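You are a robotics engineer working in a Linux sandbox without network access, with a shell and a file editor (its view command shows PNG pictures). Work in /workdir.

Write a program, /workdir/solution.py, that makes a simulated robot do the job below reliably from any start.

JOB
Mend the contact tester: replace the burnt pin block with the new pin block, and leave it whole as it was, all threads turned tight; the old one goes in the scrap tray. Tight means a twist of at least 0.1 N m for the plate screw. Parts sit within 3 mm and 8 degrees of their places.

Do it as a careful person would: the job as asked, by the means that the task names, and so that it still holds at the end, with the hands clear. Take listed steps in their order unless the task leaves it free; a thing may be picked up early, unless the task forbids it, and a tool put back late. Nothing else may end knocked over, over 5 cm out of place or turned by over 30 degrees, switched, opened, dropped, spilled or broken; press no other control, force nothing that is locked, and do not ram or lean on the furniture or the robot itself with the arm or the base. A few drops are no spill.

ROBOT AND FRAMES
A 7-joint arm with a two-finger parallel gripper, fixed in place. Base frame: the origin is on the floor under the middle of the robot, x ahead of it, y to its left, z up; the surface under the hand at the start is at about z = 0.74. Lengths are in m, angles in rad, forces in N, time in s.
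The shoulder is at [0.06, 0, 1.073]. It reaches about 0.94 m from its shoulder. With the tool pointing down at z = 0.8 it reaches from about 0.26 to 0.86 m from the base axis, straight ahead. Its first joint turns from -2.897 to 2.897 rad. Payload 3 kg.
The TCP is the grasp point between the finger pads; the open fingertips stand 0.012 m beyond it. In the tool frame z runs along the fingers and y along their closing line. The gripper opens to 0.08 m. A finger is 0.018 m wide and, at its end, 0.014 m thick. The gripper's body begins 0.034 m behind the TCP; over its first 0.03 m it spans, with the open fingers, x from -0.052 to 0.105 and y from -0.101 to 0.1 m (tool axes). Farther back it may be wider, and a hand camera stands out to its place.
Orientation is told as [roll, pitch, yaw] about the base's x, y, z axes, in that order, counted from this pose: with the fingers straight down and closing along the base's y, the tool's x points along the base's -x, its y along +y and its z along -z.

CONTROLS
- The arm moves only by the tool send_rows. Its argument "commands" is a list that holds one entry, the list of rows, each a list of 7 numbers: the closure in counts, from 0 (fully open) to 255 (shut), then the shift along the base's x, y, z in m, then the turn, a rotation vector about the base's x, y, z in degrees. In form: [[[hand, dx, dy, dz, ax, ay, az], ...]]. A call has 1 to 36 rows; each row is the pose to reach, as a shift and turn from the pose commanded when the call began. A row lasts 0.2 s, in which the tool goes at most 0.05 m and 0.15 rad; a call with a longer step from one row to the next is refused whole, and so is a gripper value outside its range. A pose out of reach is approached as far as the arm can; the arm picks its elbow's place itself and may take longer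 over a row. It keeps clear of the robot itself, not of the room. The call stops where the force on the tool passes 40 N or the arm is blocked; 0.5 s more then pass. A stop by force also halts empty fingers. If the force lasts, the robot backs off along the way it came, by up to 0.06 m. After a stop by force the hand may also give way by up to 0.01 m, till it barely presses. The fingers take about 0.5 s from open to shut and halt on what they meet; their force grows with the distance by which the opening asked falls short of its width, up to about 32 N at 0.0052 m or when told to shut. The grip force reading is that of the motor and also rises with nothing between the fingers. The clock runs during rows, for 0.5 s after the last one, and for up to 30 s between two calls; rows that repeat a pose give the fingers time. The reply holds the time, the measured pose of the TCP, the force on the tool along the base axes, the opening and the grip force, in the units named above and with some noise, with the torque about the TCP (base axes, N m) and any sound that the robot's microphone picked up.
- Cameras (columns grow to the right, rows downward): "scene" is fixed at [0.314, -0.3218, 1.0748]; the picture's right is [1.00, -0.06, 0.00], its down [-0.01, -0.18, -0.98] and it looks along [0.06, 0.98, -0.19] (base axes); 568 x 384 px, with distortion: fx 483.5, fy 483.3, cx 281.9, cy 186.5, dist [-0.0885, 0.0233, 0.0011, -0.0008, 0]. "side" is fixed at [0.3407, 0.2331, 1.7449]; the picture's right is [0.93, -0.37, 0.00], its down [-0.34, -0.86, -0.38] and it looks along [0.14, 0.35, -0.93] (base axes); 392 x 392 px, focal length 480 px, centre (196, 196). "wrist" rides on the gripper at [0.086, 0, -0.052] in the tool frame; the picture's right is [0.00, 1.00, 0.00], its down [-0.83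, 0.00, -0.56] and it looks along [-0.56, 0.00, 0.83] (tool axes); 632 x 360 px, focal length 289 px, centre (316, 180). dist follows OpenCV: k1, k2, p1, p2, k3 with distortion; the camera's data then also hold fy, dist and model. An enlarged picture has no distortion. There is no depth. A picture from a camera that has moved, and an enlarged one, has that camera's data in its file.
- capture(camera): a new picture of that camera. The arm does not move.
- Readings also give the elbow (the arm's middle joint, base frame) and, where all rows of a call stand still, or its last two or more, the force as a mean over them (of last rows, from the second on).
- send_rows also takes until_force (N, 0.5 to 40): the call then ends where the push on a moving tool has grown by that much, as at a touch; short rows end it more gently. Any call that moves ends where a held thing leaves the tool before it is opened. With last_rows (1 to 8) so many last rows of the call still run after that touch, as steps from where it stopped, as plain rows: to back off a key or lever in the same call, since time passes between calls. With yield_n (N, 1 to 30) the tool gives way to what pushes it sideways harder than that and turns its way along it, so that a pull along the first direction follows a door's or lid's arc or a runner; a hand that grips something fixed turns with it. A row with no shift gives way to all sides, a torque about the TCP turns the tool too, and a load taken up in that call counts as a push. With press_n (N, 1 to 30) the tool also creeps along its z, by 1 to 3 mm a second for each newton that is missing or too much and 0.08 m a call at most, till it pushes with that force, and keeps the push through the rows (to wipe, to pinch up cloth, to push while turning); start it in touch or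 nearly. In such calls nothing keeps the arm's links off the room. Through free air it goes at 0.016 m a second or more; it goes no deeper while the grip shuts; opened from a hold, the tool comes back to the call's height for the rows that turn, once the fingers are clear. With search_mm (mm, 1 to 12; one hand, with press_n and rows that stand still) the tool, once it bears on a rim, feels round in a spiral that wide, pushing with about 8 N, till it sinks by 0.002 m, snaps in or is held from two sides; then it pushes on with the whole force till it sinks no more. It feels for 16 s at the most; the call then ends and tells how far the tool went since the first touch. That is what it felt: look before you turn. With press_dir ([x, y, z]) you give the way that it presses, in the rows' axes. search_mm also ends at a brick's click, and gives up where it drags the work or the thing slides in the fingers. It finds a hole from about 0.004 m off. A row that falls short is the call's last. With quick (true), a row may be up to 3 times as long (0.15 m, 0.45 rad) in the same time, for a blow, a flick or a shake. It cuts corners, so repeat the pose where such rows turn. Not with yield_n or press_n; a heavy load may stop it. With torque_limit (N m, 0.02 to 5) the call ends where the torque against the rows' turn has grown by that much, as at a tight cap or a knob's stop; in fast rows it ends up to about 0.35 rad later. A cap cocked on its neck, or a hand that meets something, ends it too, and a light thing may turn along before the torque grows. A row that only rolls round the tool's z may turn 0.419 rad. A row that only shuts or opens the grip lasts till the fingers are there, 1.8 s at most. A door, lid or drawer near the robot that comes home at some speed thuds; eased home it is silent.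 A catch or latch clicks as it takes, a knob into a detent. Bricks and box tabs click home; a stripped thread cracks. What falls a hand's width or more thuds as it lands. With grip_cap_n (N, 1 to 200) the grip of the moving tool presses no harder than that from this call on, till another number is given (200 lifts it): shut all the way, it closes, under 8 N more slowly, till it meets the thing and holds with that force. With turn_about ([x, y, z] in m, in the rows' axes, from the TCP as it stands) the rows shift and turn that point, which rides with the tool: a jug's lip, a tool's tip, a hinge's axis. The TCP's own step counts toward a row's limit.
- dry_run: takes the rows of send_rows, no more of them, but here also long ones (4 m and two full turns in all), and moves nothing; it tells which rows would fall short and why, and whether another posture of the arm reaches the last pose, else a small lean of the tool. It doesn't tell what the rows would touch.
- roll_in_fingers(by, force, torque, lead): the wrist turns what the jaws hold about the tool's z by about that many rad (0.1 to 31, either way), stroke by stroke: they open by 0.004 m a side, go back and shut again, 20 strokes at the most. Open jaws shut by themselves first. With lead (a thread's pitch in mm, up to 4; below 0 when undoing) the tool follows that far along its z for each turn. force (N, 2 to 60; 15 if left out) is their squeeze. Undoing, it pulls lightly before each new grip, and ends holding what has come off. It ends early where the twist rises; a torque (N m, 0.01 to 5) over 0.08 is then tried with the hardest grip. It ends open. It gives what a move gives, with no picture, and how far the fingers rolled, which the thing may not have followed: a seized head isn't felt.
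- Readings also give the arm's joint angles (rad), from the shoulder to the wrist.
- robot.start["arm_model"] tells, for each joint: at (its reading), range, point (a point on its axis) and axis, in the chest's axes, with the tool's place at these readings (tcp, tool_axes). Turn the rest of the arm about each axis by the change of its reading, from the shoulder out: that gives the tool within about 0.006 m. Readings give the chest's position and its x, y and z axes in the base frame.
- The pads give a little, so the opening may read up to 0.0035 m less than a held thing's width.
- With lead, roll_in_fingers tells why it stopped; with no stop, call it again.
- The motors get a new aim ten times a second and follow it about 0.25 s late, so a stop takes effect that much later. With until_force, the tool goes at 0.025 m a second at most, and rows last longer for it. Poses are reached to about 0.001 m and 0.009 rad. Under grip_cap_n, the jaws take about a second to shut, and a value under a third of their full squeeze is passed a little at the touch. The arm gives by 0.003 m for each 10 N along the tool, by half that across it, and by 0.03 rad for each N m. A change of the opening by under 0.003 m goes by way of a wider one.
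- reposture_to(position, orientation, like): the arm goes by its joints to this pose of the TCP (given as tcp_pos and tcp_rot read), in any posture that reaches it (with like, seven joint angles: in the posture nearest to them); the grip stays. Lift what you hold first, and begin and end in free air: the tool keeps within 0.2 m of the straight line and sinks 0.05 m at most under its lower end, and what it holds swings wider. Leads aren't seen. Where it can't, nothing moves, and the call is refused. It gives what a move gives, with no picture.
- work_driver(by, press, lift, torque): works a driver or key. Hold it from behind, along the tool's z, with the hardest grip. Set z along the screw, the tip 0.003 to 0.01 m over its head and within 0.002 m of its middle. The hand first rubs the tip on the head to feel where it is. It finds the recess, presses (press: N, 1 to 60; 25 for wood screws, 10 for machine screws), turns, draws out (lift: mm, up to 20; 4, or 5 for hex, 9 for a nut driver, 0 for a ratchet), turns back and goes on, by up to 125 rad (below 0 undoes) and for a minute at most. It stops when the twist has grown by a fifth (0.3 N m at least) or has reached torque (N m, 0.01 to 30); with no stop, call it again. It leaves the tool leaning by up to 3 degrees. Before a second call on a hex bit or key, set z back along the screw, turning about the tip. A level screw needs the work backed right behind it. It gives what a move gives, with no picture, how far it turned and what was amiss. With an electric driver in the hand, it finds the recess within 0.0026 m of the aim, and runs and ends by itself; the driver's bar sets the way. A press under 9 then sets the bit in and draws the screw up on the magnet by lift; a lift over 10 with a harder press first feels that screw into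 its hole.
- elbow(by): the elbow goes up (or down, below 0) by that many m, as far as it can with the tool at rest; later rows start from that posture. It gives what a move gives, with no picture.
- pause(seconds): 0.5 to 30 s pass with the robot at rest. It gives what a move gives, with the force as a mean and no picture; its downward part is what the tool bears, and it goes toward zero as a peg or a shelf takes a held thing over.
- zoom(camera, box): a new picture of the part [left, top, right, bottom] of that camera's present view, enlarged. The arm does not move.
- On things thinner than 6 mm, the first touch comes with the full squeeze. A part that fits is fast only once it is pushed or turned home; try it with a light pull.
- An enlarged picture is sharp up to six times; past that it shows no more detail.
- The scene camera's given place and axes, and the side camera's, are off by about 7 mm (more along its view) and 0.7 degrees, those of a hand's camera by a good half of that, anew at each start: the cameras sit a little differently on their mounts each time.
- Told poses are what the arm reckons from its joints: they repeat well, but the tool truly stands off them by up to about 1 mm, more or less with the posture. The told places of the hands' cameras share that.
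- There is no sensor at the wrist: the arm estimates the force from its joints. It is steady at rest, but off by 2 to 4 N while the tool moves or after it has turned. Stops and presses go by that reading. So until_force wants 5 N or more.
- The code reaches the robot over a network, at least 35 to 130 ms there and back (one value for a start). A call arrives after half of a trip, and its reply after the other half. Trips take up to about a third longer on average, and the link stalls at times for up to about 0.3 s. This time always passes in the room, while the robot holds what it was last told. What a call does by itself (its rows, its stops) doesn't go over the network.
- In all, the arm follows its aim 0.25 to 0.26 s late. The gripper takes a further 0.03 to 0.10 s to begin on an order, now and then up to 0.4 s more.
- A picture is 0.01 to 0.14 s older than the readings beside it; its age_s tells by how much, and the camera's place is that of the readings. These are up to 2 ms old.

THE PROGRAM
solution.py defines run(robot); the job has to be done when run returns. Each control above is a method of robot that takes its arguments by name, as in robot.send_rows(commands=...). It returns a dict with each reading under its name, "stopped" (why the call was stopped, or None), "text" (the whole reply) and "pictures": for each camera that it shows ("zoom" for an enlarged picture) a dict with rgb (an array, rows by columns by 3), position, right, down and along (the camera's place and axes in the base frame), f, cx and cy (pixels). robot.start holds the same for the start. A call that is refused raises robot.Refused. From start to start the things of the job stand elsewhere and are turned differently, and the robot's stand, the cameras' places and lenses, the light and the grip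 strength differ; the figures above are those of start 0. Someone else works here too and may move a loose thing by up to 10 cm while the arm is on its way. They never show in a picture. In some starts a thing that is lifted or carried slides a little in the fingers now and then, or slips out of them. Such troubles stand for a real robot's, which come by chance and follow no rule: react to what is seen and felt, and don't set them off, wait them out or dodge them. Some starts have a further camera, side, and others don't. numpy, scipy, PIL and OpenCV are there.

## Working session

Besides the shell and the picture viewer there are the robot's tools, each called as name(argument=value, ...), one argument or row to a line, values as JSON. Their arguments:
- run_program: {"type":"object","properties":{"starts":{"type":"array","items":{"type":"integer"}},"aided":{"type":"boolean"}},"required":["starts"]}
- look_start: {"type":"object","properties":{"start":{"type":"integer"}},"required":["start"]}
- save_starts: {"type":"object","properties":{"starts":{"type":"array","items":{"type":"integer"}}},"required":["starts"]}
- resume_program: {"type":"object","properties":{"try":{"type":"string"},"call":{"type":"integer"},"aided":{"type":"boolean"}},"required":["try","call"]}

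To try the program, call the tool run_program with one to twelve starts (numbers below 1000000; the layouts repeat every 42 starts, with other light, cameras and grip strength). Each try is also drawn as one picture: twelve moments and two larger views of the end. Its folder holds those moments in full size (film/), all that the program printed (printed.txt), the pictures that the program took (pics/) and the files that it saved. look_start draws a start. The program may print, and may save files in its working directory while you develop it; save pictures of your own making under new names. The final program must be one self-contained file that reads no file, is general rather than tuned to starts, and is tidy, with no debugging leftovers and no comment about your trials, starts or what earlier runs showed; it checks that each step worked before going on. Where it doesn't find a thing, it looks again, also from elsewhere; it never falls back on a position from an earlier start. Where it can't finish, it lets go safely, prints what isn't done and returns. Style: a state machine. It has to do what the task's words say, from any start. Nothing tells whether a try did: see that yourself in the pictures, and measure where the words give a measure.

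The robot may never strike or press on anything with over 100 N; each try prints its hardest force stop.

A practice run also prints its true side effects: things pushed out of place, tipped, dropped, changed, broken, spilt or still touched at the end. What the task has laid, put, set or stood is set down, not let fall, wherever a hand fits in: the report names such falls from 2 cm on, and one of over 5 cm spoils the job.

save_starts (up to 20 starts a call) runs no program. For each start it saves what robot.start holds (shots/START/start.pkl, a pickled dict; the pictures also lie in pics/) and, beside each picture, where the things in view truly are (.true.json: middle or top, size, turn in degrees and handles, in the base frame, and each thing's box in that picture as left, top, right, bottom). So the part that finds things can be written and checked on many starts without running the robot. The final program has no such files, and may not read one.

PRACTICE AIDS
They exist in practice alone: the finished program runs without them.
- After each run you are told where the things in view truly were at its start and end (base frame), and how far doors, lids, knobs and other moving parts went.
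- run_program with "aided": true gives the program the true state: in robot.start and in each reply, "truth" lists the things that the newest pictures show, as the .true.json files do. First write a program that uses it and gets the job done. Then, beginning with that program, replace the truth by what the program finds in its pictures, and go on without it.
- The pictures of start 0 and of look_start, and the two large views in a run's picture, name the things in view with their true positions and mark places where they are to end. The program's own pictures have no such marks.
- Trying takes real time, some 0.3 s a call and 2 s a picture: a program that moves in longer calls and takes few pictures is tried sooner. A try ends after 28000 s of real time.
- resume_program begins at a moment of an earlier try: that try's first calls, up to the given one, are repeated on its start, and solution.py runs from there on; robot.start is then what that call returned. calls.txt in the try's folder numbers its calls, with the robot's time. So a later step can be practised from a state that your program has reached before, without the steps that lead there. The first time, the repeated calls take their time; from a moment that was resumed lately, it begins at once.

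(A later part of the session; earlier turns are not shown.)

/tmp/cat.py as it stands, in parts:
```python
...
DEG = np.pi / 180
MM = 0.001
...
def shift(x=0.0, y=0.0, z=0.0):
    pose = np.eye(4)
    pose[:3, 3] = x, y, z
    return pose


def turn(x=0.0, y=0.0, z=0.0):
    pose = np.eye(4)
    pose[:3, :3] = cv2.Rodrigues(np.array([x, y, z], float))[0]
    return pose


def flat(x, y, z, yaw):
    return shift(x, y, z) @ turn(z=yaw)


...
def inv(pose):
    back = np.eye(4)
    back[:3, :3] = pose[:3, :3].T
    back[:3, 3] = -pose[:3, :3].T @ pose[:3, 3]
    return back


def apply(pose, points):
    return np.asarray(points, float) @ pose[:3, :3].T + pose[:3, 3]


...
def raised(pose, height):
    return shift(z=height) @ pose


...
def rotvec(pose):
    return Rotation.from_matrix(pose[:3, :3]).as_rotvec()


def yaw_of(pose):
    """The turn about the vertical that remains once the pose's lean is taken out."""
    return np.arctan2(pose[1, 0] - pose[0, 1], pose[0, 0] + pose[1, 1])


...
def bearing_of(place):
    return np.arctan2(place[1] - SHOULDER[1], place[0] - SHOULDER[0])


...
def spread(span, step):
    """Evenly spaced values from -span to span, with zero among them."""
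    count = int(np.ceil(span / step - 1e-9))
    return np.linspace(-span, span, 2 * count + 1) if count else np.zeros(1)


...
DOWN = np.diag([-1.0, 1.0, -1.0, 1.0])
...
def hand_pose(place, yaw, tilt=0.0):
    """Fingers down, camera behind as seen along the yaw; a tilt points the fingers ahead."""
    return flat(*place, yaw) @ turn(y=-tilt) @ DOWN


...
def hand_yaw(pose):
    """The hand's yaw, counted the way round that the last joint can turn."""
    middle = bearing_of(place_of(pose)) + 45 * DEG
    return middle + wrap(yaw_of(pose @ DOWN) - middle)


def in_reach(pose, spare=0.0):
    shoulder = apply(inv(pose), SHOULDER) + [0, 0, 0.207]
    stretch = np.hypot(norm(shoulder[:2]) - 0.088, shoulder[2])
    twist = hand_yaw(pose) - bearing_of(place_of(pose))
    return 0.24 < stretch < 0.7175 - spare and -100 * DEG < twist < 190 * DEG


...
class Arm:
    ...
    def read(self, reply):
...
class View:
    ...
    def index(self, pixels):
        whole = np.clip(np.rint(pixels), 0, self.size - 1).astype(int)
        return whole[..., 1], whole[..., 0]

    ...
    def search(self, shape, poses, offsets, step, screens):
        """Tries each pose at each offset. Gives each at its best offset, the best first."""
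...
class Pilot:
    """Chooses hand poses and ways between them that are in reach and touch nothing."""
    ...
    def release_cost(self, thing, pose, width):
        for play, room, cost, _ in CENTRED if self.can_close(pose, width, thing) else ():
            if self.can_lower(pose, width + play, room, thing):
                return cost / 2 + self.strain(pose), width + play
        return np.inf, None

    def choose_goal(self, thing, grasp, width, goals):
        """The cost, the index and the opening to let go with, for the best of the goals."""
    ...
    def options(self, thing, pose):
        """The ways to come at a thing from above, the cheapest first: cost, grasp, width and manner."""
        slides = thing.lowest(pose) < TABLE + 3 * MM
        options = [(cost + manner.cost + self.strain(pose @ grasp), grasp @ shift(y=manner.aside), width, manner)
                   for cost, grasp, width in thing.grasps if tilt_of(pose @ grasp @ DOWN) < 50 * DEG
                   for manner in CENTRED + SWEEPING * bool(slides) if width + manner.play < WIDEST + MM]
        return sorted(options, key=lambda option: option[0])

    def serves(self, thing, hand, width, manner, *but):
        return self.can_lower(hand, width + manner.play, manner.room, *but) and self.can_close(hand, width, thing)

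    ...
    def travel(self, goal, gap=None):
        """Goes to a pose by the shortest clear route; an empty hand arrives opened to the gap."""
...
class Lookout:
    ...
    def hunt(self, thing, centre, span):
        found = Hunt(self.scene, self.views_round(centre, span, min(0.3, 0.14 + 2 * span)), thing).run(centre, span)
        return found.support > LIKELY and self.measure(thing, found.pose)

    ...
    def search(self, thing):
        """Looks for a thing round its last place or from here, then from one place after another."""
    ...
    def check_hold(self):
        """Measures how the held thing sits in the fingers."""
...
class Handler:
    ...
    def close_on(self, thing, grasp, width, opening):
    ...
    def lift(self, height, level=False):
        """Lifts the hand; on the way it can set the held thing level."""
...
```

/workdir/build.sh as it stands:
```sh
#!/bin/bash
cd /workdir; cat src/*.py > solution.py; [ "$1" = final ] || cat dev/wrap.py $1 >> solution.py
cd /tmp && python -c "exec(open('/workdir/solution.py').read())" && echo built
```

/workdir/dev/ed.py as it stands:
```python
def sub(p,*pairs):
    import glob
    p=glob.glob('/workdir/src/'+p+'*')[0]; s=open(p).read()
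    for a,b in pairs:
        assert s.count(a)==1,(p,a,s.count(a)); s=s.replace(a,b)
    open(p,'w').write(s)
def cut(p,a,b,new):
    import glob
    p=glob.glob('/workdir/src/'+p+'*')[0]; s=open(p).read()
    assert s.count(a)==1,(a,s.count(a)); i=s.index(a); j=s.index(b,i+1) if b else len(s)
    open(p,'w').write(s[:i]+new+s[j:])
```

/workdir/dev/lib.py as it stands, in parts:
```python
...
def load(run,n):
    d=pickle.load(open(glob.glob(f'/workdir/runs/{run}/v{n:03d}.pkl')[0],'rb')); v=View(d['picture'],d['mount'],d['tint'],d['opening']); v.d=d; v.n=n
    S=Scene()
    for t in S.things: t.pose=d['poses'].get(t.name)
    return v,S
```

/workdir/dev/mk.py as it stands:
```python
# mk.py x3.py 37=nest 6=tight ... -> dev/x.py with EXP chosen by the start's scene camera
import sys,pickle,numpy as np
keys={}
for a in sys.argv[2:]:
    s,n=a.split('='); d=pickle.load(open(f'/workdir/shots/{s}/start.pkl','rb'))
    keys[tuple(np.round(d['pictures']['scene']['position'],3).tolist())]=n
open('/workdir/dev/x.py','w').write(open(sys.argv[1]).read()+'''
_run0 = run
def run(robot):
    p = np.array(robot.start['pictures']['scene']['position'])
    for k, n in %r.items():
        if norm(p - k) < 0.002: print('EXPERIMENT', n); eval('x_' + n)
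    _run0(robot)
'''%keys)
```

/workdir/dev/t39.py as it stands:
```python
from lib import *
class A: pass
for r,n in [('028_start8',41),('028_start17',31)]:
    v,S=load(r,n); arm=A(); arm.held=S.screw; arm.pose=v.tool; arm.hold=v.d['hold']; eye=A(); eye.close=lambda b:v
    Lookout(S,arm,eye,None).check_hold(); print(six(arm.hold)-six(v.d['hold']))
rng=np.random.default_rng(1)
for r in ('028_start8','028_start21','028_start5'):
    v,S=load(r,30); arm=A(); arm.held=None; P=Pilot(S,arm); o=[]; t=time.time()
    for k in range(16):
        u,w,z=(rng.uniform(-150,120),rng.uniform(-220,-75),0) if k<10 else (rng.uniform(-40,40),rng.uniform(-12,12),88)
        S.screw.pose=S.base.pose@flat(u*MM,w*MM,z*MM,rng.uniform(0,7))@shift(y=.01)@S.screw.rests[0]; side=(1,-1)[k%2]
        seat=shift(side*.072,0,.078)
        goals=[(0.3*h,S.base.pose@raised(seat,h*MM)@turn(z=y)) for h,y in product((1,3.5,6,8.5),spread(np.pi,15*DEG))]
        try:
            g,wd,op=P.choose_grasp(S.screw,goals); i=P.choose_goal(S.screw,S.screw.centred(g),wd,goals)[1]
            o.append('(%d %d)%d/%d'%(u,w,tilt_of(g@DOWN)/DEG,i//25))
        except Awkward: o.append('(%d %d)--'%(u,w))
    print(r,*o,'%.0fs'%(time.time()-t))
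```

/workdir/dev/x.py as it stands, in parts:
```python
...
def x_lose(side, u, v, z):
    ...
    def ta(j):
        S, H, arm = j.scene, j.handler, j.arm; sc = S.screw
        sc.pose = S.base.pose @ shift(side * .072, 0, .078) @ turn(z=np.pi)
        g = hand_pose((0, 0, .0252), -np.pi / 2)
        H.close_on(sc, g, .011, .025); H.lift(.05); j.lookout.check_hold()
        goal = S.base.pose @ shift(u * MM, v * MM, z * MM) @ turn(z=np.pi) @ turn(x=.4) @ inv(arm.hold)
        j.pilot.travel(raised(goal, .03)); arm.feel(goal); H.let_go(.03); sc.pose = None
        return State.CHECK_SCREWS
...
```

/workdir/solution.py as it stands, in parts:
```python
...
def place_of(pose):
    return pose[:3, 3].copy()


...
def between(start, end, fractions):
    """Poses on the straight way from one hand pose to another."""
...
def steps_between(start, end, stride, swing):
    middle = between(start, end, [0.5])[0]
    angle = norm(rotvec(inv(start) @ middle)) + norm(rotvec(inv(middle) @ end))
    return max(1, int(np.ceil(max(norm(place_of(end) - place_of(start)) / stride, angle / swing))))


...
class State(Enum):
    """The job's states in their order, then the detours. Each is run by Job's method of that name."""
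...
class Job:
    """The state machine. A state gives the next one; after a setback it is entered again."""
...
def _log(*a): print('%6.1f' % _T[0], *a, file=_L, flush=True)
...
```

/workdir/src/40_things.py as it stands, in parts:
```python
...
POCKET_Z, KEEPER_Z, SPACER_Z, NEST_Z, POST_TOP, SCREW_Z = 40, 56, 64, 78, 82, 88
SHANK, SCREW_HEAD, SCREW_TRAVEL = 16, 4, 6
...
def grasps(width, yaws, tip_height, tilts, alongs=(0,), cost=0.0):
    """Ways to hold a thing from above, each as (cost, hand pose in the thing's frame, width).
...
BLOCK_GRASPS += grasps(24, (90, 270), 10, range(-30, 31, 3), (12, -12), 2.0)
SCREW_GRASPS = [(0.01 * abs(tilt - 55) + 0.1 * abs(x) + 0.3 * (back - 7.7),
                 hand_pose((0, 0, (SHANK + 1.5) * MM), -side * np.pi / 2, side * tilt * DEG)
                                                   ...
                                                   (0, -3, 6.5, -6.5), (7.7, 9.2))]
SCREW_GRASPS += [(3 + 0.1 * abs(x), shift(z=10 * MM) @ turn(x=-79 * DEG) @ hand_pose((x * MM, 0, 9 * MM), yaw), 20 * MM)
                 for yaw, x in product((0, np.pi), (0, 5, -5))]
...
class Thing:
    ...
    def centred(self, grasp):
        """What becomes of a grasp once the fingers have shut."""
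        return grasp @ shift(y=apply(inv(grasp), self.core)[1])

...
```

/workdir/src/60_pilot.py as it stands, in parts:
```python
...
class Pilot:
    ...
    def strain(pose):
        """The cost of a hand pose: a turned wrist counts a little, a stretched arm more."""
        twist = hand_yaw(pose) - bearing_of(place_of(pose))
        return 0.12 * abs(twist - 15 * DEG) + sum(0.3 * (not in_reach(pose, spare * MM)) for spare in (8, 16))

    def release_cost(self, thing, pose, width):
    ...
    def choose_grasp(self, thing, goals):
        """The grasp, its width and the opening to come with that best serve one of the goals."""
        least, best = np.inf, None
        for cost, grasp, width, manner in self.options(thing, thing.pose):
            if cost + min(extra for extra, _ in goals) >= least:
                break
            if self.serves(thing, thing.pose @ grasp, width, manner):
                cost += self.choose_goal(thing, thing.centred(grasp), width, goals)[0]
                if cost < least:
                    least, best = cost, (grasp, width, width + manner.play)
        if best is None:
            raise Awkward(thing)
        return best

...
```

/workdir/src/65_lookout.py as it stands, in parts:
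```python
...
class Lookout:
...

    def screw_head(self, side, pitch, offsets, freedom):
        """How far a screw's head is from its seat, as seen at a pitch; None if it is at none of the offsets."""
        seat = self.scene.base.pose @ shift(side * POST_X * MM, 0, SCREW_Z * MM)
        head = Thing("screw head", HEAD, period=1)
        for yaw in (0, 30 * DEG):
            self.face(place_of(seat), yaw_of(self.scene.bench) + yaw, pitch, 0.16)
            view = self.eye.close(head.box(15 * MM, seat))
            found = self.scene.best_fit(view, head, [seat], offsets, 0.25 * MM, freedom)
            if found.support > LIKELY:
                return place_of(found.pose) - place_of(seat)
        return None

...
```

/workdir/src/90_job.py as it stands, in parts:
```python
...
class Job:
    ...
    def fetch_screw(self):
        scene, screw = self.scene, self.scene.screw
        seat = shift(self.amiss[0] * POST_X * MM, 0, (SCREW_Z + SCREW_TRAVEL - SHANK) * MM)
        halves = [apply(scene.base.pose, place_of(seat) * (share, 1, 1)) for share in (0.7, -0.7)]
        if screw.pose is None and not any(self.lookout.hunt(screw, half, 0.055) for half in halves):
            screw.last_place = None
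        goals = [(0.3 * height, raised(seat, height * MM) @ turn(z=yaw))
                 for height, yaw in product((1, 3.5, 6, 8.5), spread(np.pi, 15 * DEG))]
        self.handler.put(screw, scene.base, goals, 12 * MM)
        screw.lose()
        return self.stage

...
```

```bash
sleep 200; cat /tmp/bash_jobs.1000/001edb727506/std*; kill -- -$(cat /tmp/bash_jobs.1000/001edb727506/pid); cd /workdir/dev; cat > t40.py <<'E'
from lib import *
class A: pass
v,S=load('028_start8',30); arm=A(); arm.held=None; P=Pilot(S,arm)
for side in (1,-1):
  seat=shift(side*.072,0,.078)
  for c,g,w in S.screw.grasps[:-6:2]:
    o=[]
    t=time.time()
    for h in (1,3.5,6,8.5):
        o.append(sum(P.release_cost(S.screw,S.base.pose@raised(seat,h*MM)@turn(z=y)@g,w)[0]<np.inf for y in spread(np.pi,15*DEG)))
    x=apply(inv(g),(0,0,.0175))[0]/MM
    if abs(x)<1: print('\n',side,round(rotvec(inv(g@DOWN)@flat(0,0,0,yaw_of(g@DOWN)))[1]/DEG),end=': ')
    print('%.1f'%x,o,end=' ',flush=True)
E
timeout 300 python t40.py | sed 's/np.int64(\([0-9]*\))/\1/g'
```

```text
 1 0: 0.0 [5, 5, 5, 5] -3.0 [8, 8, 8, 8] 6.5 [4, 4, 4, 4] -6.5 [4, 4, 4, 4] 
 1 45: 0.0 [0, 0, 3, 4] -3.0 [0, 0, 0, 1] 6.5 [2, 4, 4, 5] -6.5 [0, 0, 0, 0] 
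 1 55: 0.0 [0, 0, 0, 3] -3.0 [0, 0, 0, 0] 6.5 [1, 3, 4, 6] -6.5 [0, 0, 0, 0] 
 1 65: 0.0 [0, 0, 0, 0] -3.0 [0, 0, 0, 0] 6.5 [0, 1, 4, 6] -6.5 [0, 0, 0, 0] 
 1 79: 0.0 [0, 0, 0, 0] -3.0 [0, 0, 0, 0] 6.5 [0, 0, 0, 3] -6.5 [0, 0, 0, 0] 
 1 93: 0.0 [0, 0, 0, 0] -3.0 [0, 0, 0, 0] 6.5 [0, 0, 0, 0] -6.5 [0, 0, 0, 0] 
 1 103: 0.0 [0, 0, 0, 0] -3.0 [0, 0, 0, 0] 6.5 [0, 0, 0, 0] -6.5 [0, 0, 0, 0] 
 1 113: 0.0 [0, 0, 0, 0] -3.0 [0, 0, 0, 0] 6.5 [0, 0, 0, 0] -6.5 [0, 0, 0, 0] 
 1 0: 0.0 [5, 5, 5, 5] 3.0 [8, 8, 8, 8] -6.5 [4, 4, 4, 4] 6.5 [4, 4, 4, 4] 
 1 -45: 0.0 [0, 0, 3, 5] 3.0 [0, 0, 0, 1] -6.5 [3, 6, 6, 6] 6.5 [0, 0, 0, 0] 
 1 -55: 0.0 [0, 0, 0, 3] 3.0 [0, 0, 0, 0] -6.5 [1, 4, 5, 7] 6.5 [0, 0, 0, 0] 
 1 -65: 0.0 [0, 0, 0, 0] 3.0 [0, 0, 0, 0] -6.5 [0, 1, 3, 4] 6.5 [0, 0, 0, 0] 
 1 -79: -0.0 [0, 0, 0, 0] 3.0 [0, 0, 0, 0] -6.5 [0, 0, 0, 2] 6.5 [0, 0, 0, 0] 
 1 -93: 0.0 [0, 0, 0, 0] 3.0 [0, 0, 0, 0] -6.5 [0, 0, 0, 0] 6.5 [0, 0, 0, 0] 
 1 -103: 0.0 [0, 0, 0, 0] 3.0 [0, 0, 0, 0] -6.5 [0, 0, 0, 0] 6.5 [0, 0, 0, 0] 
 1 -113: 0.0 [0, 0, 0, 0] 3.0 [0, 0, 0, 0] -6.5 [0, 0, 0, 0] 6.5 [0, 0, 0, 0] 
 -1 0: 0.0 [1, 1, 17, 20] -3.0 [2, 2, 14, 20] 6.5 [3, 3, 14, 20] -6.5 [1, 1, 14, 20] 
 -1 45: 0.0 [0, 2, 2, 2] -3.0 [0, 0, 2, 2] 6.5 [1, 1, 1, 11] -6.5 [0, 0, 0, 1] 
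 -1 55: 0.0 [0, 1, 1, 1] -3.0 [0, 0, 1, 2] 6.5 [1, 1, 2, 10] -6.5 [0, 0, 0, 2] 
 -1 65: 0.0 [0, 1, 1, 2] -3.0 [0, 0, 2, 2] 6.5 [1, 2, 7, 7] -6.5 [0, 0, 0, 2] 
 -1 79: 0.0 [0, 0, 0, 1] -3.0 [0, 0, 0, 0] 6.5 [0, 1, 5, 5] -6.5 [0, 0, 0, 0] 
 -1 93: 0.0 [0, 0, 0, 0] -3.0 [0, 0, 0, 0] 6.5 [0, 0, 0, 0] -6.5 [0, 0, 0, 0] 
 -1 103: 0.0 [0, 0, 0, 0] -3.0 [0, 0, 0, 0] 6.5 [0, 0, 0, 0] -6.5 [0, 0, 0, 0] 
 -1 113: 0.0 [0, 0, 0, 0] -3.0 [0, 0, 0, 0] 6.5 [0, 0, 0, 0] -6.5 [0, 0, 0, 0] 
 -1 0: 0.0 [1, 1, 17, 20] 3.0 [3, 3, 14, 20] -6.5 [1, 1, 14, 20] 6.5 [3, 3, 14, 20] 
 -1 -45: 0.0 [0, 3, 4, 4] 3.0 [0, 0, 3, 4] -6.5 [3, 3, 3, 10] 6.5 [0, 0, 0, 2] 
 -1 -55: 0.0 [0, 1, 1, 1] 3.0 [0, 0, 1, 2] -6.5 [1, 1, 2, 8] 6.5 [0, 0, 0, 2] 
 -1 -65: 0.0 [0, 1, 1, 2] 3.0 [0, 0, 2, 2] -6.5 [1, 2, 8, 8] 6.5 [0, 0, 0, 2] 
 -1 -79: -0.0 [0, 1, 1, 1] 3.0 [0, 0, 1, 1] -6.5 [1, 1, 7, 7] 6.5 [0, 0, 0, 0] 
 -1 -93: 0.0 [0, 0, 0, 0] 3.0 [0, 0, 0, 0] -6.5 [0, 0, 4, 6] 6.5 [0, 0, 0, 0] 
 -1 -103: 0.0 [0, 0, 0, 0] 3.0 [0, 0, 0, 0] -6.5 [0, 0, 0, 0] 6.5 [0, 0, 0, 0] 
 -1 -113: 0.0 [0, 0, 0, 0] 3.0 [0, 0, 0, 0] -6.5 [0, 0, 0, 0] 6.5 [0, 0, 0, 0] 
```

```bash
cd /workdir/dev && python - <<'E'
from ed import *
cut('40','SCREW_GRASPS = [','SCREW_GRASPS +=','''SCREW_GRASPS = [(0.01 * tilt + 0.3 * back - 0.1 * x,
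                 hand_pose((0, 0, (SHANK + 1.5) * MM), -side * np.pi / 2, side * tilt * DEG)
                 @ shift(-side * x * MM, 0, -(7.7 + back) * MM), 11 * MM)
                for side, tilt, x, back in product((1, -1), (0, 45, 55, 65, 79), (0, 6.5), (0, 1.5))]
''')
sub('60',('''        least, best = np.inf, None
        for cost, grasp, width, manner in self.options(thing, thing.pose):
            if cost + min(extra for extra, _ in goals) >= least:
                break
            if self.serves(thing, thing.pose @ grasp, width, manner):
                cost += self.choose_goal(thing, thing.centred(grasp), width, goals)[0]
''','''        least, best, weighed = np.inf, None, []
        for cost, grasp, width, manner in self.options(thing, thing.pose):
            if cost + min(extra for extra, _ in goals) >= least:
                break
            hold = thing.centred(grasp)
            known = any(np.allclose(hold, other) for other in weighed)
            if not known and self.serves(thing, thing.pose @ grasp, width, manner):
                weighed.append(hold)
                cost += self.choose_goal(thing, hold, width, goals)[0]
'''))
sub('90',('product((1, 3.5, 6, 8.5), spread(np.pi, 15 * DEG))','product((3.5, 6, 8.5), spread(np.pi, 15 * DEG))'),('(0.3 * height, ','(0.1 * height, '))
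E
sed -i 's/(1,3.5,6,8.5)/(3.5,6,8.5)/; s/0.3\*h/0.1*h/' t39.py; timeout 500 python -u t39.py
```

```text
[ 0.67 -0.11 -0.49 -0.06 -0.06 -0.19]
[ 0.09 -0.18 -0.47  0.    0.    0.12]
028_start8 (-11 -82)-- (106 -174)79/0 (73 -160)79/2 (-142 -110)79/0 (-60 -105)-- (-27 -200)79/0 (-95 -181)79/2 (-74 -149)79/0 (109 -114)79/2 (-75 -196)79/0 (1 -9)79/2 (22 2)79/0 (-36 0)-- (-35 3)-- (7 -5)-- (0 0)79/0 14s
028_start21 (-110 -101)79/2 (62 -192)79/1 (-98 -208)79/2 (82 -92)79/2 (-76 -218)79/2 (44 -98)-- (-91 -127)79/2 (110 -198)79/1 (91 -158)79/2 (-143 -122)79/1 (26 9)-- (-20 6)79/1 (26 -10)-- (-26 -2)79/1 (15 -7)79/2 (-39 -5)-- 21s
028_start5 (-121 -128)79/2 (45 -125)79/0 (84 -128)79/2 (-57 -141)79/0 (118 -184)79/2 (-130 -182)79/0 (38 -201)79/2 (-36 -123)79/0 (8 -98)-- (-51 -154)79/0 (-31 -7)79/2 (-14 -4)79/0 (37 6)79/2 (20 2)79/0 (15 0)-- (0 -6)79/0 22s
```

```bash
cd /workdir/dev && python - <<'E'
s=open('x6.py').read()
a=s.index("        sc.pose = S.base.pose @ shift(side"); b=s.index("        j.pilot.travel(raised(goal, .03))")
s=s[:a]+'''        for yaw in (np.pi, 0) if side > 0 else (np.pi / 2, -np.pi / 2):
            sc.pose = S.base.pose @ shift(side * .072, 0, .078) @ turn(z=yaw)
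            g = hand_pose((0, 0, .0252), -np.pi / 2)
            if in_reach(raised(sc.pose @ g, .06), .005): break
        H.close_on(sc, g, .011, .025 if side < 0 else .019); H.lift(.05); j.lookout.check_hold()
        goal = S.base.pose @ shift(u * MM, v * MM, z * MM) @ turn(z=yaw + .5) @ turn(x=.3) @ inv(arm.hold)
'''+s[b:]
open('x6.py','w').write(s)
E
python mk.py x6.py 8='lose(1,0,-150,12)' 5='lose(-1,-150,-80,12)' 17='lose(1,0,0,98)' 20='lose(-1,60,-170,15)' && cd .. && ./build.sh dev/x.py
```

```text
built
```

run_program(
  starts=[8,5,17,20],
  aided=true,
)

```text
start 8: the program ran to its end; ended at 531 s after 241 calls; force stops 0; side effects: none; picture: runs/029_start8/film.png
truly, at the start (base frame, m): new pin block middle [0.421, 0.548, 0.758], turned -162.0 degrees; keeper plate middle [0.514, 0.578, 0.8], turned -45.0 degrees; brass spacer middle [0.463, 0.629, 0.811], turned -45.0 degrees; nest plate middle [0.514, 0.578, 0.831], turned -45.0 degrees; plate screw middle [0.463, 0.629, 0.822], turned -45.0 degrees; plate screw middle [0.565, 0.527, 0.822], turned -45.0 degrees; burnt pin block middle [0.531, 0.561, 0.798], turned -45.0 degrees; scrap tray top [0.613, 0.394, 0.744], turned -49.0 degrees; electric cross screwdriver middle [0.706, 0.483, 0.899], turned -45.0 degrees
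truly, at the end (base frame, m): new pin block middle [0.421, 0.548, 0.758], turned -162.0 degrees; keeper plate middle [0.514, 0.578, 0.8], turned -45.0 degrees; brass spacer middle [0.463, 0.629, 0.811], turned -45.0 degrees; nest plate middle [0.514, 0.578, 0.831], turned -45.0 degrees; plate screw middle [0.463, 0.629, 0.828], turned -163.0 degrees; burnt pin block middle [0.531, 0.561, 0.798], turned -45.0 degrees; scrap tray top [0.613, 0.394, 0.744], turned -49.0 degrees; electric cross screwdriver middle [0.708, 0.484, 0.899], turned 68.0 degrees; way bar (green end pushed in: it drives in; red: o middle [0.712, 0.482, 0.848], slid to 0.005 (shut -0.005, open 0.005); cross screwdriver middle [0.768, 0.423, 0.841], turned -45.0 degrees; electric cross screwdriver shaft middle [0.707, 0.484, 0.795], turned to 9157.5 degrees (shut 0.0, open 360.0); scrap tray middle [0.613, 0.394, 0.752], turned -49.0 degrees; leaflet middle [0.645, 0.873, 0.873], turned -43.0 degrees
truly, parts that move: way bar (green end pushed in: it drives in; red: o slides from -5 (shut) to 5 (open) mm: 5 at the start, -5 to 5 on the way, 5 at the end; electric cross screwdriver shaft turns from 0 (shut) to 360 (open) degrees: 0 at the start, 0 to 9157.5 on the way, 9157.5 at the end
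EXPERIMENT lose(1,0,-150,12)
Trying to put a fallen screw back into the nest plate: there is no way to take hold of the fallen screw as it lies.
Trying to push a part out into the open: there is no way to get at the fallen screw.
Trying to push a part out into the open: there is no way to get at the fallen screw.
Trying to push a part out into the open: there is no way to get at the fallen screw.
Trying to push a part out into the open: there is no way to get at the fallen screw.
Trying to push a part out into the open: there is no way to get at the fallen screw.
Not done: see that the screws stand in their threads; tighten the plate screws; put the driver back as it stood; inspect the work.
sim 531 real 448 cpu 99 pics 68

start 5: the program ran to its end; ended at 388 s after 188 calls; force stops 0; side effects: none; picture: runs/029_start5/film.png
truly, at the start (base frame, m): new pin block middle [0.675, 0.515, 0.758], turned 125.0 degrees; keeper plate middle [0.549, 0.472, 0.8], turned -45.0 degrees; brass spacer middle [0.499, 0.523, 0.811], turned -45.0 degrees; nest plate middle [0.549, 0.472, 0.831], turned -45.0 degrees; plate screw middle [0.499, 0.523, 0.822], turned -45.0 degrees; burnt pin block middle [0.566, 0.455, 0.798], turned -45.0 degrees; scrap tray top [0.648, 0.288, 0.744], turned -49.0 degrees; screw stand middle [0.433, 0.631, 0.749], turned -45.0 degrees
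truly, at the end (base frame, m): new pin block middle [0.675, 0.515, 0.758], turned 125.0 degrees; keeper plate middle [0.549, 0.472, 0.8], turned -45.0 degrees; brass spacer middle [0.499, 0.523, 0.811], turned -45.0 degrees; nest plate middle [0.549, 0.472, 0.831], turned -45.0 degrees; plate screw middle [0.398, 0.525, 0.744], turned -97.0 degrees; plate screw middle [0.6, 0.42, 0.828], turned 145.0 degrees; burnt pin block middle [0.566, 0.455, 0.798], turned -45.0 degrees; scrap tray top [0.648, 0.288, 0.744], turned -49.0 degrees; electric cross screwdriver middle [0.739, 0.378, 0.899], turned -105.0 degrees; way bar (green end pushed in: it drives in; red: o middle [0.735, 0.379, 0.848], slid to 0.005 (shut -0.005, open 0.005); cross screwdriver middle [0.803, 0.317, 0.841], turned -45.0 degrees; electric cross screwdriver shaft middle [0.742, 0.378, 0.795], turned to 8176.3 degrees (shut 0.0, open 360.0); scrap tray middle [0.648, 0.288, 0.752], turned -49.0 degrees; leaflet middle [0.768, 0.687, 0.873], turned -41.0 degrees
truly, parts that move: way bar (green end pushed in: it drives in; red: o slides from -5 (shut) to 5 (open) mm: 5 at the start, -5 to 5 on the way, 5 at the end; electric cross screwdriver shaft turns from 0 (shut) to 360 (open) degrees: 0 at the start, 0 to 8176.3 on the way, 8176.3 at the end
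EXPERIMENT lose(-1,-150,-80,12)
Trying to put a fallen screw back into the nest plate: there is no way to take hold of the fallen screw as it lies.
Trying to push a part out into the open: there is no way to get at the fallen screw.
Trying to push a part out into the open: there is no way to get at the fallen screw.
Trying to push a part out into the open: there is no way to get at the fallen screw.
Trying to push a part out into the open: there is no way to get at the fallen screw.
Trying to push a part out into the open: there is no way to get at the fallen screw.
Not done: see that the screws stand in their threads; tighten the plate screws; put the driver back as it stood; inspect the work.
sim 388 real 296 cpu 34 pics 48

start 17: the program ran to its end; ended at 486 s after 224 calls; force stops 0; side effects: none; picture: runs/029_start17/film.png
truly, at the start (base frame, m): new pin block middle [0.374, 0.468, 0.758], turned -58.0 degrees; keeper plate middle [0.443, 0.578, 0.8], turned -45.0 degrees; brass spacer middle [0.392, 0.629, 0.811], turned -45.0 degrees; nest plate middle [0.443, 0.578, 0.831], turned -45.0 degrees; burnt pin block middle [0.46, 0.561, 0.798], turned -45.0 degrees; scrap tray top [0.542, 0.394, 0.744], turned -49.0 degrees
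truly, at the end (base frame, m): new pin block middle [0.374, 0.468, 0.758], turned -58.0 degrees; keeper plate middle [0.443, 0.578, 0.8], turned -45.0 degrees; brass spacer middle [0.392, 0.629, 0.811], turned -45.0 degrees; nest plate middle [0.443, 0.578, 0.831], turned -45.0 degrees; plate screw middle [0.392, 0.628, 0.828], turned 46.0 degrees; plate screw middle [0.448, 0.601, 0.832], turned -28.0 degrees; burnt pin block middle [0.46, 0.561, 0.798], turned -45.0 degrees; scrap tray top [0.542, 0.394, 0.744], turned -49.0 degrees; electric cross screwdriver middle [0.634, 0.483, 0.899], turned -45.0 degrees; way bar (green end pushed in: it drives in; red: o middle [0.632, 0.48, 0.848], slid to 0.005 (shut -0.005, open 0.005); cross screwdriver middle [0.697, 0.423, 0.841], turned -45.0 degrees; electric cross screwdriver shaft middle [0.636, 0.484, 0.795], turned to 8159.7 degrees (shut 0.0, open 360.0); scrap tray middle [0.542, 0.394, 0.752], turned -49.0 degrees; leaflet middle [0.728, 0.752, 0.873], turned -46.0 degrees
truly, parts that move: way bar (green end pushed in: it drives in; red: o slides from -5 (shut) to 5 (open) mm: 5 at the start, -5 to 5 on the way, 5 at the end; electric cross screwdriver shaft turns from 0 (shut) to 360 (open) degrees: 0 at the start, 0 to 8159.7 on the way, 8159.7 at the end
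EXPERIMENT lose(1,0,0,98)
Trying to put a fallen screw back into the nest plate: there is no way to take hold of the fallen screw as it lies.
Trying to put a fallen screw back into the nest plate: there is no way to take hold of the fallen screw as it lies.
Trying to push a part out into the open: there is no way to get at the fallen screw.
Trying to push a part out into the open: there is no way to get at the fallen screw.
Trying to push a part out into the open: there is no way to get at the fallen screw.
Trying to push a part out into the open: there is no way to get at the fallen screw.
Trying to push a part out into the open: there is no way to get at the fallen screw.
Not done: see that the screws stand in their threads; tighten the plate screws; put the driver back as it stood; inspect the work.
sim 486 real 372 cpu 49 pics 61

start 20: the program ran to its end; ended at 385 s after 190 calls; force stops 0; side effects: none; picture: runs/029_start20/film.png
truly, at the start (base frame, m): new pin block middle [0.413, 0.577, 0.758], turned -138.0 degrees; keeper plate middle [0.479, 0.613, 0.8], turned -45.0 degrees; brass spacer middle [0.428, 0.664, 0.811], turned -45.0 degrees; nest plate middle [0.479, 0.613, 0.831], turned -45.0 degrees; plate screw middle [0.428, 0.664, 0.822], turned -45.0 degrees; burnt pin block middle [0.495, 0.596, 0.798], turned -45.0 degrees; scrap tray top [0.578, 0.429, 0.744], turned -49.0 degrees
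truly, at the end (base frame, m): new pin block middle [0.413, 0.577, 0.758], turned -138.0 degrees; keeper plate middle [0.479, 0.613, 0.8], turned -45.0 degrees; brass spacer middle [0.428, 0.664, 0.811], turned -45.0 degrees; nest plate middle [0.479, 0.613, 0.831], turned -45.0 degrees; plate screw middle [0.35, 0.499, 0.744], turned -135.0 degrees; burnt pin block middle [0.495, 0.596, 0.798], turned -45.0 degrees; scrap tray top [0.578, 0.429, 0.744], turned -49.0 degrees; scrap tray middle [0.578, 0.429, 0.752], turned -49.0 degrees; screw stand middle [0.362, 0.772, 0.749], turned -45.0 degrees; way bar (green end pushed in: it drives in; red: o middle [0.677, 0.523, 0.848], slid to 0.005 (shut -0.005, open 0.005); electric cross screwdriver middle [0.675, 0.52, 0.899], turned 143.0 degrees; cross screwdriver middle [0.732, 0.458, 0.841], turned -45.0 degrees; leaflet middle [0.651, 0.813, 0.873], turned -47.0 degrees
truly, parts that move: way bar (green end pushed in: it drives in; red: o slides from -5 (shut) to 5 (open) mm: 5 at the start, -5 to 5 on the way, 5 at the end; electric cross screwdriver shaft turns from 0 (shut) to 360 (open) degrees: 0 at the start, 0 to 9154.9 on the way, 9154.9 at the end
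EXPERIMENT lose(-1,60,-170,15)
Trying to put a fallen screw back into the nest plate: the hand did not arrive (it fell short).
Trying to put a fallen screw back into the nest plate: the hand did not arrive (it fell short).
Trying to put a fallen screw back into the nest plate: the hand did not arrive (it fell short).
Trying to put a fallen screw back into the nest plate: the hand did not arrive (it fell short).
Trying to put a fallen screw back into the nest plate: the hand did not arrive (it fell short).
Trying to put a fallen screw back into the nest plate: the hand did not arrive (it fell short).
Not done: see that the screws stand in their threads; tighten the plate screws; put the driver back as it stood; inspect the work.
sim 385 real 303 cpu 44 pics 52
```

```bash
cd /workdir; for s in 8 5 17; do ./L 029_$s | sed -n '/STATE FETCH/,$p' | grep -E "RUN|RIGHT|TRUE|SETB|CHOOSE" | head -4| cut -c1-130; done; sed -n '/STATE FETCH/,$p' runs/029_start20/log.txt | sed -n '/RIGHT_WAY/,$p'| head -26 | cut -c1-170 | sed -E 's/ +/ /g'; tail -3 runs/029_start20/calls.txt | cut -c1-300; python - <<'E'
import pickle
d=pickle.load(open('/workdir/shots/20/start.pkl','rb')); print(d['arm_model']); print([k for k in d])
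E
```

```text
 286.8 RUN ('HUNT 0.17', '[22.6 40.7 94.8] y17.4 l[119.8 -0.8]') cpu5.1
 305.4 RUN ('HUNT 0.34', '[-78.3 -4.5 112.2] y46.5 l[-86. 125.4]') cpu5.7
 324.8 RIGHT_WAY_ROUND ('0.32', '[-70.8 0.7 94.6] y22.5 l[ 14.5 -20.1]')
 324.8 CHOOSE_GRASP (array([-0. , -6.5, 25.2]), (89.0), (0.0), (0.011, 0.025))
 292.9 RUN ('HUNT 0.16', '[-44.5 38.3 100.1] y-2.5 l[118.4 -2.6]') cpu5.9
 312.7 RUN ('HUNT 0.31', '[ 80.1 3.5 113. ] y-100.1 l[ 72. -131.6]') cpu5.5
 332.0 RIGHT_WAY_ROUND ('0.34', '[ 79.7 3.6 112.1] y87.1 l[ 82.7 -129.8]')
 332.0 SETBACK there is no way to take hold of the fallen screw as it lies
 261.9 RUN ('HUNT 0.45', '[-11.5 3.1 89.8] y-151.2 l[-73.3 -25.3]') cpu6.4
 281.9 RIGHT_WAY_ROUND ('0.37', '[-11.2 2.9 90.2] y-151.0 l[-73.8 -26. ]')
 281.9 SETBACK there is no way to take hold of the fallen screw as it lies
 293.3 CHOOSE_GRASP (array([ 0., 0., 199.]), (179.0), (0.0), (0.042, 0.056))
 339.2 RIGHT_WAY_ROUND ('0.51', '[ 52.7 -174.2 1.7] y119.9 l[ 39.1 -67.6]') cpu0.3
 339.2 CHOOSE_GRASP (array([-0. , 6.3, 25.3]), np.float64(-90.0), np.float64(78.0), (0.011, 0.025)) cpu0.4
 339.2 > [ 32.4 -186. 73.1] y-149.9 l[-0.4 0.8] 3 gap25
 341.2 [ 32.6 -186.1 72.9] y-150.0 l[-0.2 0.5] F [-0.1 1.3 0.1] T0.00 o25.6 
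 341.2 PIC 49 f559 bias [ 0.6 -0.2 -0.3]
 341.2 FIT 49 fallen screw 0.59 [ 52.5 -174.6 1.7] y-60.3 l[ 38.7 -67.8]
 341.2 > [ 32.1 -186.3 13.1] y-150.3 l[-0.4 0.8] 25 {'until_force': 10} gap25
 347.0 [ 32.3 -186. 13. ] y-150.1 l[-0.5 1. ] F [-0.6 -0.8 0.6] T-0.02 o25.6 
 347.0 > [ 32.2 -186.2 13.1] y-150.2 l[-0.4 0.8] 2 gap4
 348.2 [ 32.3 -186. 13. ] y-150.1 l[-0.5 1. ] F [ 0. -0.6 0.7] T-0.04 o9.9 
 348.2 > [ 32.2 -186.1 16.1] y-150.2 l[-0.5 0.8] 5 {'until_force': 14} gap4
 349.7 [ 32.3 -186.1 15.8] y-150.1 l[-0.5 1. ] F [-0.7 1.2 -1.3] T-0.04 o9.9 
 349.7 > [ 32.2 -186.1 73.1] y-150.2 l[-0.5 0.8] 13 {'until_force': 14} gap4
 352.9 [ 32.4 -185.9 73. ] y-150.2 l[-0.5 1. ] F [-0.8 -0.1 0.6] T-0.03 o9.9 
 352.9 > [-72. -6.4 169.1] y90.0 l[79.2 -0. ] 23 gap4
 357.9 [-56.9 -30.8 157.1] y107.0 l[64.8 20.1] F [-9.4 0.1 2.5] T-1.25 o9.9 
 357.9 SETBACK the hand did not arrive (it fell short)
 357.9 > [-72. -6.4 169.1] y90.0 l[79.2 0. ] 5 gap4
 358.8 [-58. -29.4 158.6] y106.2 l[64.7 18.9] F [-7.9 -1.2 2.9] T-1.05 o9.9 
 358.8 SETBACK the hand did not arrive (it fell short)
 358.8 > [-72. -6.4 169.1] y90.0 l[79.2 0. ] 5 gap4
 359.8 [-57.8 -28.1 159.6] y105.8 l[64.8 18.5] F [-8.8 -0.3 2.8] T-1.07 o9.9 
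 359.8 SETBACK the hand did not arrive (it fell short)
 359.8 > [-72. -6.4 169.1] y90.0 l[79.2 0. ] 5 gap4
 360.8 [-58.6 -26.7 161.3] y105.3 l[65. 17.9] F [-9.4 -0.4 3. ] T-1.14 o9.9 
 360.8 SETBACK the hand did not arrive (it fell short)
188 382.0 s send_rows
189 385.2 s send_rows
190 385.2 s zoom
{'at': [1.14371, -0.38938, 0.34104, 2.31291, 0.13596, 1.20061, 1.41145], 'range': [[-2.86234, 2.86234], [-1.72788, 1.72788], [-2.86234, 2.86234], [0.10472, 3.03687], [-2.86234, 2.86234], [-0.57596, 3.12414], [-3.64774, 2.07694]], 'point': [[0.06, 0.0, 0.0], [0.06, 0.0, 0.0], [0.0103, -0.1092, 0.2923], [0.015, -0.0323, 0.3219], [0.0654, 0.3521, 0.2592], [0.0654, 0.3521, 0.2592], [0.0795, 0.439, 0.1522]], 'axis': [[0.0, 0.0, 1.0], [-0.9102, 0.4142, 0.0], [-0.1572, -0.3456, 0.9251], [-0.9859, 0.1087, -0.127], [0.1481, 0.9205, -0.3616], [-0.9873, 0.1586, -0.0006], [0.0006, 0.0002, -1.0]], 'slides': [False, False, False, False, False, False, False], 'tcp': [0.0795, 0.4391, 0.0522], 'tool_axes': [[-1.0, -0.0002, -0.0006], [-0.0002, 1.0, 0.0002], [0.0006, 0.0002, -1.0]]}
['stopped', 'text', 'time_s', 'tcp_pos', 'tcp_rot', 'ft_force', 'wrist_torque', 'opening', 'grip_force', 'joint angles', 'elbow', 'chest position', 'chest axes', 'pictures', 'arm_model']
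```

```bash
cd /workdir; grep -l "dry_run" runs/*/solution.py | head -3; grep -h -i -E "dry|would|fall short" runs/*/printed.txt | cut -c1-400 | grep -v Trying | head -8
```

```text
runs/012_start4/solution.py
0.7232 would fall short: row 1 (row 1: the arm is stretched; short by 0.005 m and 0.0 rad; no clear posture reaches the last pose from here; it does with the ['stopped', 'text', 'would fall short', 'truth', 'pictures']
```

```bash
cd /workdir; grep -B3 -A3 -h "dry_run" runs/012_start4/solution.py | cut -c1-200; grep -B3 -h "would fall" runs/012_start4/printed.txt | cut -c1-300; cat > dev/x7.py <<'E'

def _probe(j):
    S, arm = j.scene, j.arm
    j.pilot.travel(S.base.pose @ hand_pose((0, -.17, .08), 1.5), .025)
    for tilt in (55, 79, -55, -79):
        o = []
        for yaw in range(-30, 331, 30):
            g = S.base.pose @ hand_pose((-.072, 0, .11), yaw * DEG, tilt * DEG)
            n = steps_between(arm.aim, g, .05, .3)
            rows = [[0, *(place_of(p) - place_of(arm.aim)).tolist(), *(rotvec(p @ inv(arm.aim)) / DEG).tolist()] for p in between(arm.aim, g, np.arange(1, n + 1) / n)]
            t = time.time(); r = j.robot.dry_run(commands=[rows])
            _log('DRY', tilt, yaw, in_reach(g), '%.1f' % (time.time() - t), list(r), repr(r.get('would fall short')), r['text'] if yaw == 90 else '')
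    return State.DONE
Job.calibrate = _probe
E
./build.sh dev/x7.py
```

```text
        q=R.T@(x.F.T@(np.array([.06,0,1.073])-x.c)-p)-[0,0,-.207];return np.hypot(np.hypot(q[0],q[1])-.088,q[2])
    x.go((0,-.3,1.15),x.ori(90));x.shot('over0')
    for v in (-.01,0,.01,.015,.02,.025,.03):
        p=np.array([0,v,.9]);r=robot.dry_run(commands=[[[0,*map(float,x.F@(p-x.p)),0,0,0]]]);print(round(wd(p,x.R),4),r['text'][:150],[k for k in r])
    x.go(g=255,hold=3);x.shot('closed',x.p,3);x.go(g=0,hold=3);x.shot('open',x.p,1.7)
    x.go((0,-.03,1.02))
    for i,(yaw,z) in enumerate([(180,.99),(135,.93),(90,.89),(45,.93),(0,.89)]):
0.7083 every row is in reach ['stopped', 'text', 'every row is in reach', 'truth', 'pictures']
0.7133 every row is in reach ['stopped', 'text', 'every row is in reach', 'truth', 'pictures']
0.7183 every row is in reach ['stopped', 'text', 'every row is in reach', 'truth', 'pictures']
0.7232 would fall short: row 1 (row 1: the arm is stretched; short by 0.005 m and 0.0 rad; no clear posture reaches the last pose from here; it does with the ['stopped', 'text', 'would fall short', 'truth', 'pictures']
built
```

run_program(
  starts=[20],
  aided=true,
)

```text
start 20: the program ran to its end; ended at 18 s after 61 calls; force stops 0; side effects: none; picture: runs/030_start20/film.png
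truly, at the start (base frame, m): new pin block middle [0.413, 0.577, 0.758], turned -138.0 degrees; keeper plate middle [0.479, 0.613, 0.8], turned -45.0 degrees; brass spacer middle [0.428, 0.664, 0.811], turned -45.0 degrees; nest plate middle [0.479, 0.613, 0.831], turned -45.0 degrees; plate screw middle [0.428, 0.664, 0.822], turned -45.0 degrees; burnt pin block middle [0.495, 0.596, 0.798], turned -45.0 degrees; scrap tray top [0.578, 0.429, 0.744], turned -49.0 degrees
truly, at the end (base frame, m): new pin block middle [0.413, 0.577, 0.758], turned -138.0 degrees; keeper plate middle [0.479, 0.613, 0.8], turned -45.0 degrees; brass spacer middle [0.428, 0.664, 0.811], turned -45.0 degrees; nest plate middle [0.479, 0.613, 0.831], turned -45.0 degrees; plate screw middle [0.428, 0.664, 0.822], turned -45.0 degrees; burnt pin block middle [0.495, 0.596, 0.798], turned -45.0 degrees; scrap tray top [0.578, 0.429, 0.744], turned -49.0 degrees; scrap tray middle [0.578, 0.429, 0.752], turned -49.0 degrees; screw stand middle [0.362, 0.772, 0.749], turned -45.0 degrees; way bar (green end pushed in: it drives in; red: o middle [0.667, 0.515, 0.848], slid to 0.005 (shut -0.005, open 0.005); electric cross screwdriver shaft middle [0.671, 0.519, 0.795], turned to 0.0 degrees (shut 0.0, open 360.0); electric cross screwdriver middle [0.671, 0.519, 0.899], turned -45.0 degrees; cross screwdriver middle [0.732, 0.458, 0.841], turned -45.0 degrees; leaflet middle [0.651, 0.813, 0.873], turned -47.0 degrees
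truly, parts that move: way bar (green end pushed in: it drives in; red: o slides from -5 (shut) to 5 (open) mm: 5 at the start, 5 to 5 on the way, 5 at the end; electric cross screwdriver shaft turns from 0 (shut) to 360 (open) degrees: 0 at the start, 0 to 0 on the way, 0 at the end
The contact tester is mended.
sim 15 real 38 cpu 5 pics 3
```

```bash
cd /workdir; grep DRY runs/030_start20/log.txt | head -5 | cut -c1-330; grep DRY runs/030_start20/log.txt | sed -E "s/\[.stopped[^]]*\]//; s/.*DRY//" | tail -47 | cut -c1-110
```

```text
  14.9 DRY 55 -30 False 1.4 ['stopped', 'text', 'would fall short', 'truth', 'pictures'] 'row 11, 12, 13, 14, 15 (row 11: the arm is stretched; short by 0.015 m and 0.332 rad; no clear posture reaches the last pose from here)' 
  14.9 DRY 55 0 False 0.4 ['stopped', 'text', 'would fall short', 'truth', 'pictures'] 'row 6 (row 6: the arm is stretched; short by 0.01 m and 0.087 rad; no clear posture reaches the last pose from here; it does with the tool turned by [0.419, 0.105, 0.297] rad about the base axes)' 
  14.9 DRY 55 30 True 0.1 ['stopped', 'text', 'every row is in reach', 'truth', 'pictures'] None 
  14.9 DRY 55 60 True 0.1 ['stopped', 'text', 'every row is in reach', 'truth', 'pictures'] None 
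  14.9 DRY 55 90 True 0.1 ['stopped', 'text', 'every row is in reach', 'truth', 'pictures'] None every row is in reach
 55 120 True 0.1  None 
 55 150 True 0.1  None 
 55 180 True 0.1  None 
 55 210 False 0.5  'row 8 (row 8: the arm is stretched; short by 0.007 m and 0.07 rad; no clear posture reache
 55 240 False 0.5  'row 9, 10 (row 9: the arm is stretched; short by 0.01 m and 0.157 rad; no clear posture re
 55 270 False 1.1  'row 10, 11, 12 (row 10: the arm is stretched; short by 0.013 m and 0.244 rad; no clear pos
 55 300 False 0.9  'row 10, 11, 12, 13 (row 10: the arm is stretched; short by 0.013 m and 0.262 rad; no clear
 55 330 False 1.4  'row 11, 12, 13, 14, 15 (row 11: the arm is stretched; short by 0.015 m and 0.332 rad; no c
 79 -30 False 0.9  'row 10, 11, 12, 13, 14, 15 (row 10: the arm is stretched; short by 0.012 m and 0.297 rad; 
 79 0 False 0.4  'row 7 (row 7: the arm is stretched; short by 0.02 m and 0.227 rad; no clear posture reaches 
 79 30 True 0.1  None 
 79 60 True 0.1  None 
 79 90 True 0.3  'row 5 (row 5: joint 5, 7 at its end (1 is at the shoulder); short by 0.017 m and 0.14 rad; a
 79 120 True 0.3  None 
 79 150 True 0.1  None 
 79 180 True 0.1  None 
 79 210 False 0.5  'row 9 (row 9: the arm is stretched; short by 0.014 m and 0.192 rad; no clear posture reach
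 79 240 False 0.6  'row 9, 10 (row 9: the arm is stretched; short by 0.018 m and 0.314 rad; no clear posture r
 79 270 False 1.4  'row 9, 10, 11, 12 (row 9: the arm is stretched; short by 0.006 m and 0.105 rad; no clear p
 79 300 False 1.4  'row 10, 11, 12, 13, 14 (row 10: the arm is stretched; short by 0.011 m and 0.244 rad; no c
 79 330 False 1.0  'row 10, 11, 12, 13, 14, 15 (row 10: the arm is stretched; short by 0.012 m and 0.297 rad; 
 -55 -30 False 0.2  None 
 -55 0 False 0.1  None 
 -55 30 False 0.3  'row 5 (row 5: the arm is stretched; short by 0.033 m and 0.244 rad; no clear posture reach
 -55 60 False 0.3  'row 3, 4 (row 3: the arm is stretched; short by 0.019 m and 0.105 rad; no clear posture re
 -55 90 False 0.3  'row 3, 4 (row 3: the arm is stretched; short by 0.03 m and 0.157 rad; no clear posture rea
 -55 120 False 0.3  'row 3, 4 (row 3: the arm is stretched; short by 0.031 m and 0.175 rad; no clear posture r
 -55 150 False 0.3  'row 4, 5 (row 4: the arm is stretched; short by 0.037 m and 0.279 rad; no clear posture r
 -55 180 False 0.3  'row 5, 6, 7 (row 5: the arm is stretched; short by 0.005 m and 0.035 rad; no clear postur
 -55 210 True 0.1  None 
 -55 240 True 0.1  None 
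 -55 270 True 1.1  None 
 -55 300 False 0.2  None 
 -55 330 False 0.2  None 
 -79 -30 False 1.2  'row 13, 14 (row 13: joint 5 at its end (1 is at the shoulder); short by 0.01 m and 0.297 
 -79 0 False 0.1  None 
 -79 30 False 0.3  'row 4, 5, 6 (row 4: the arm is stretched; short by 0.009 m and 0.07 rad; no clear posture 
 -79 60 False 0.3  'row 3, 4, 5 (row 3: the arm is stretched; short by 0.015 m and 0.105 rad; no clear posture
 -79 90 False 0.3  'row 3, 4, 5 (row 3: the arm is stretched; short by 0.023 m and 0.157 rad; no clear posture
 -79 120 False 0.3  'row 3, 4, 5 (row 3: the arm is stretched; short by 0.024 m and 0.192 rad; no clear postur
 -79 150 False 0.4  'row 3, 4, 5, 6 (row 3: the arm is stretched; short by 0.004 m and 0.035 rad; no clear pos
 -79 180 False 0.3  'row 5, 6, 7, 8 (row 5: the arm is stretched; short by 0.021 m and 0.244 rad; no clear pos
 -79 210 True 0.1  None 
 -79 240 True 0.1  None 
 -79 270 True 1.7  'row 12 (row 12: joint 5 at its end (1 is at the shoulder); short by 0.002 m and 0.646 rad;
 -79 300 False 1.3  'row 12, 13, 14 (row 12: joint 5 at its end (1 is at the shoulder); short by 0.001 m and 0
 -79 330 False 1.5  'row 13, 14 (row 13: joint 5 at its end (1 is at the shoulder); short by 0.01 m and 0.297 
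```

```bash
cd /workdir/dev && python - <<'E'
from ed import *
sub('60',('''        """The cost of a hand pose: a turned wrist counts a little, a stretched arm more."""
        twist = hand_yaw(pose) - bearing_of(place_of(pose))
        return 0.12 * abs(twist - 15 * DEG) + sum(0.3 * (not in_reach(pose, spare * MM)) for spare in (8, 16))
''','''        """The cost of a hand pose: little for a turned wrist, more for a stretched arm, most for a wrist bent back."""
        bearing = bearing_of(place_of(pose))
        stretched = sum(not in_reach(pose, spare * MM) for spare in (8, 16))
        bent_back = (turn(z=-bearing) @ pose)[0, 2] > 0.85
        return 0.12 * abs(hand_yaw(pose) - bearing - 15 * DEG) + 0.3 * stretched + 3 * bent_back
'''))
sub('65',('''    def screw_head(self''','''    def find_screw(self, side):
        """Looks for a fallen screw on either half of the tester, its own first, and then on the table."""
        screw = self.scene.screw
        for x in (side * 0.05, -side * 0.05):
            if self.hunt(screw, apply(self.scene.base.pose, (x, 0, NEST_Z * MM)), 0.055) and abs(screw.pose[2, 2]) < 0.5:
                return
        screw.pose = screw.last_place = None
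        self.search(screw)

    def screw_head(self'''))
cut('90','        halves = [','        goals = [(0.1 * height','''        if screw.pose is None:
            self.lookout.find_screw(self.amiss[0])
''')
E
python mk.py x6.py 8='lose(1,0,-150,12)' 5='lose(-1,-150,-80,12)' 18='lose(1,0,-4,96)' 20='lose(-1,60,-170,15)' && cd .. && ./build.sh dev/x.py
```

```text
built
```

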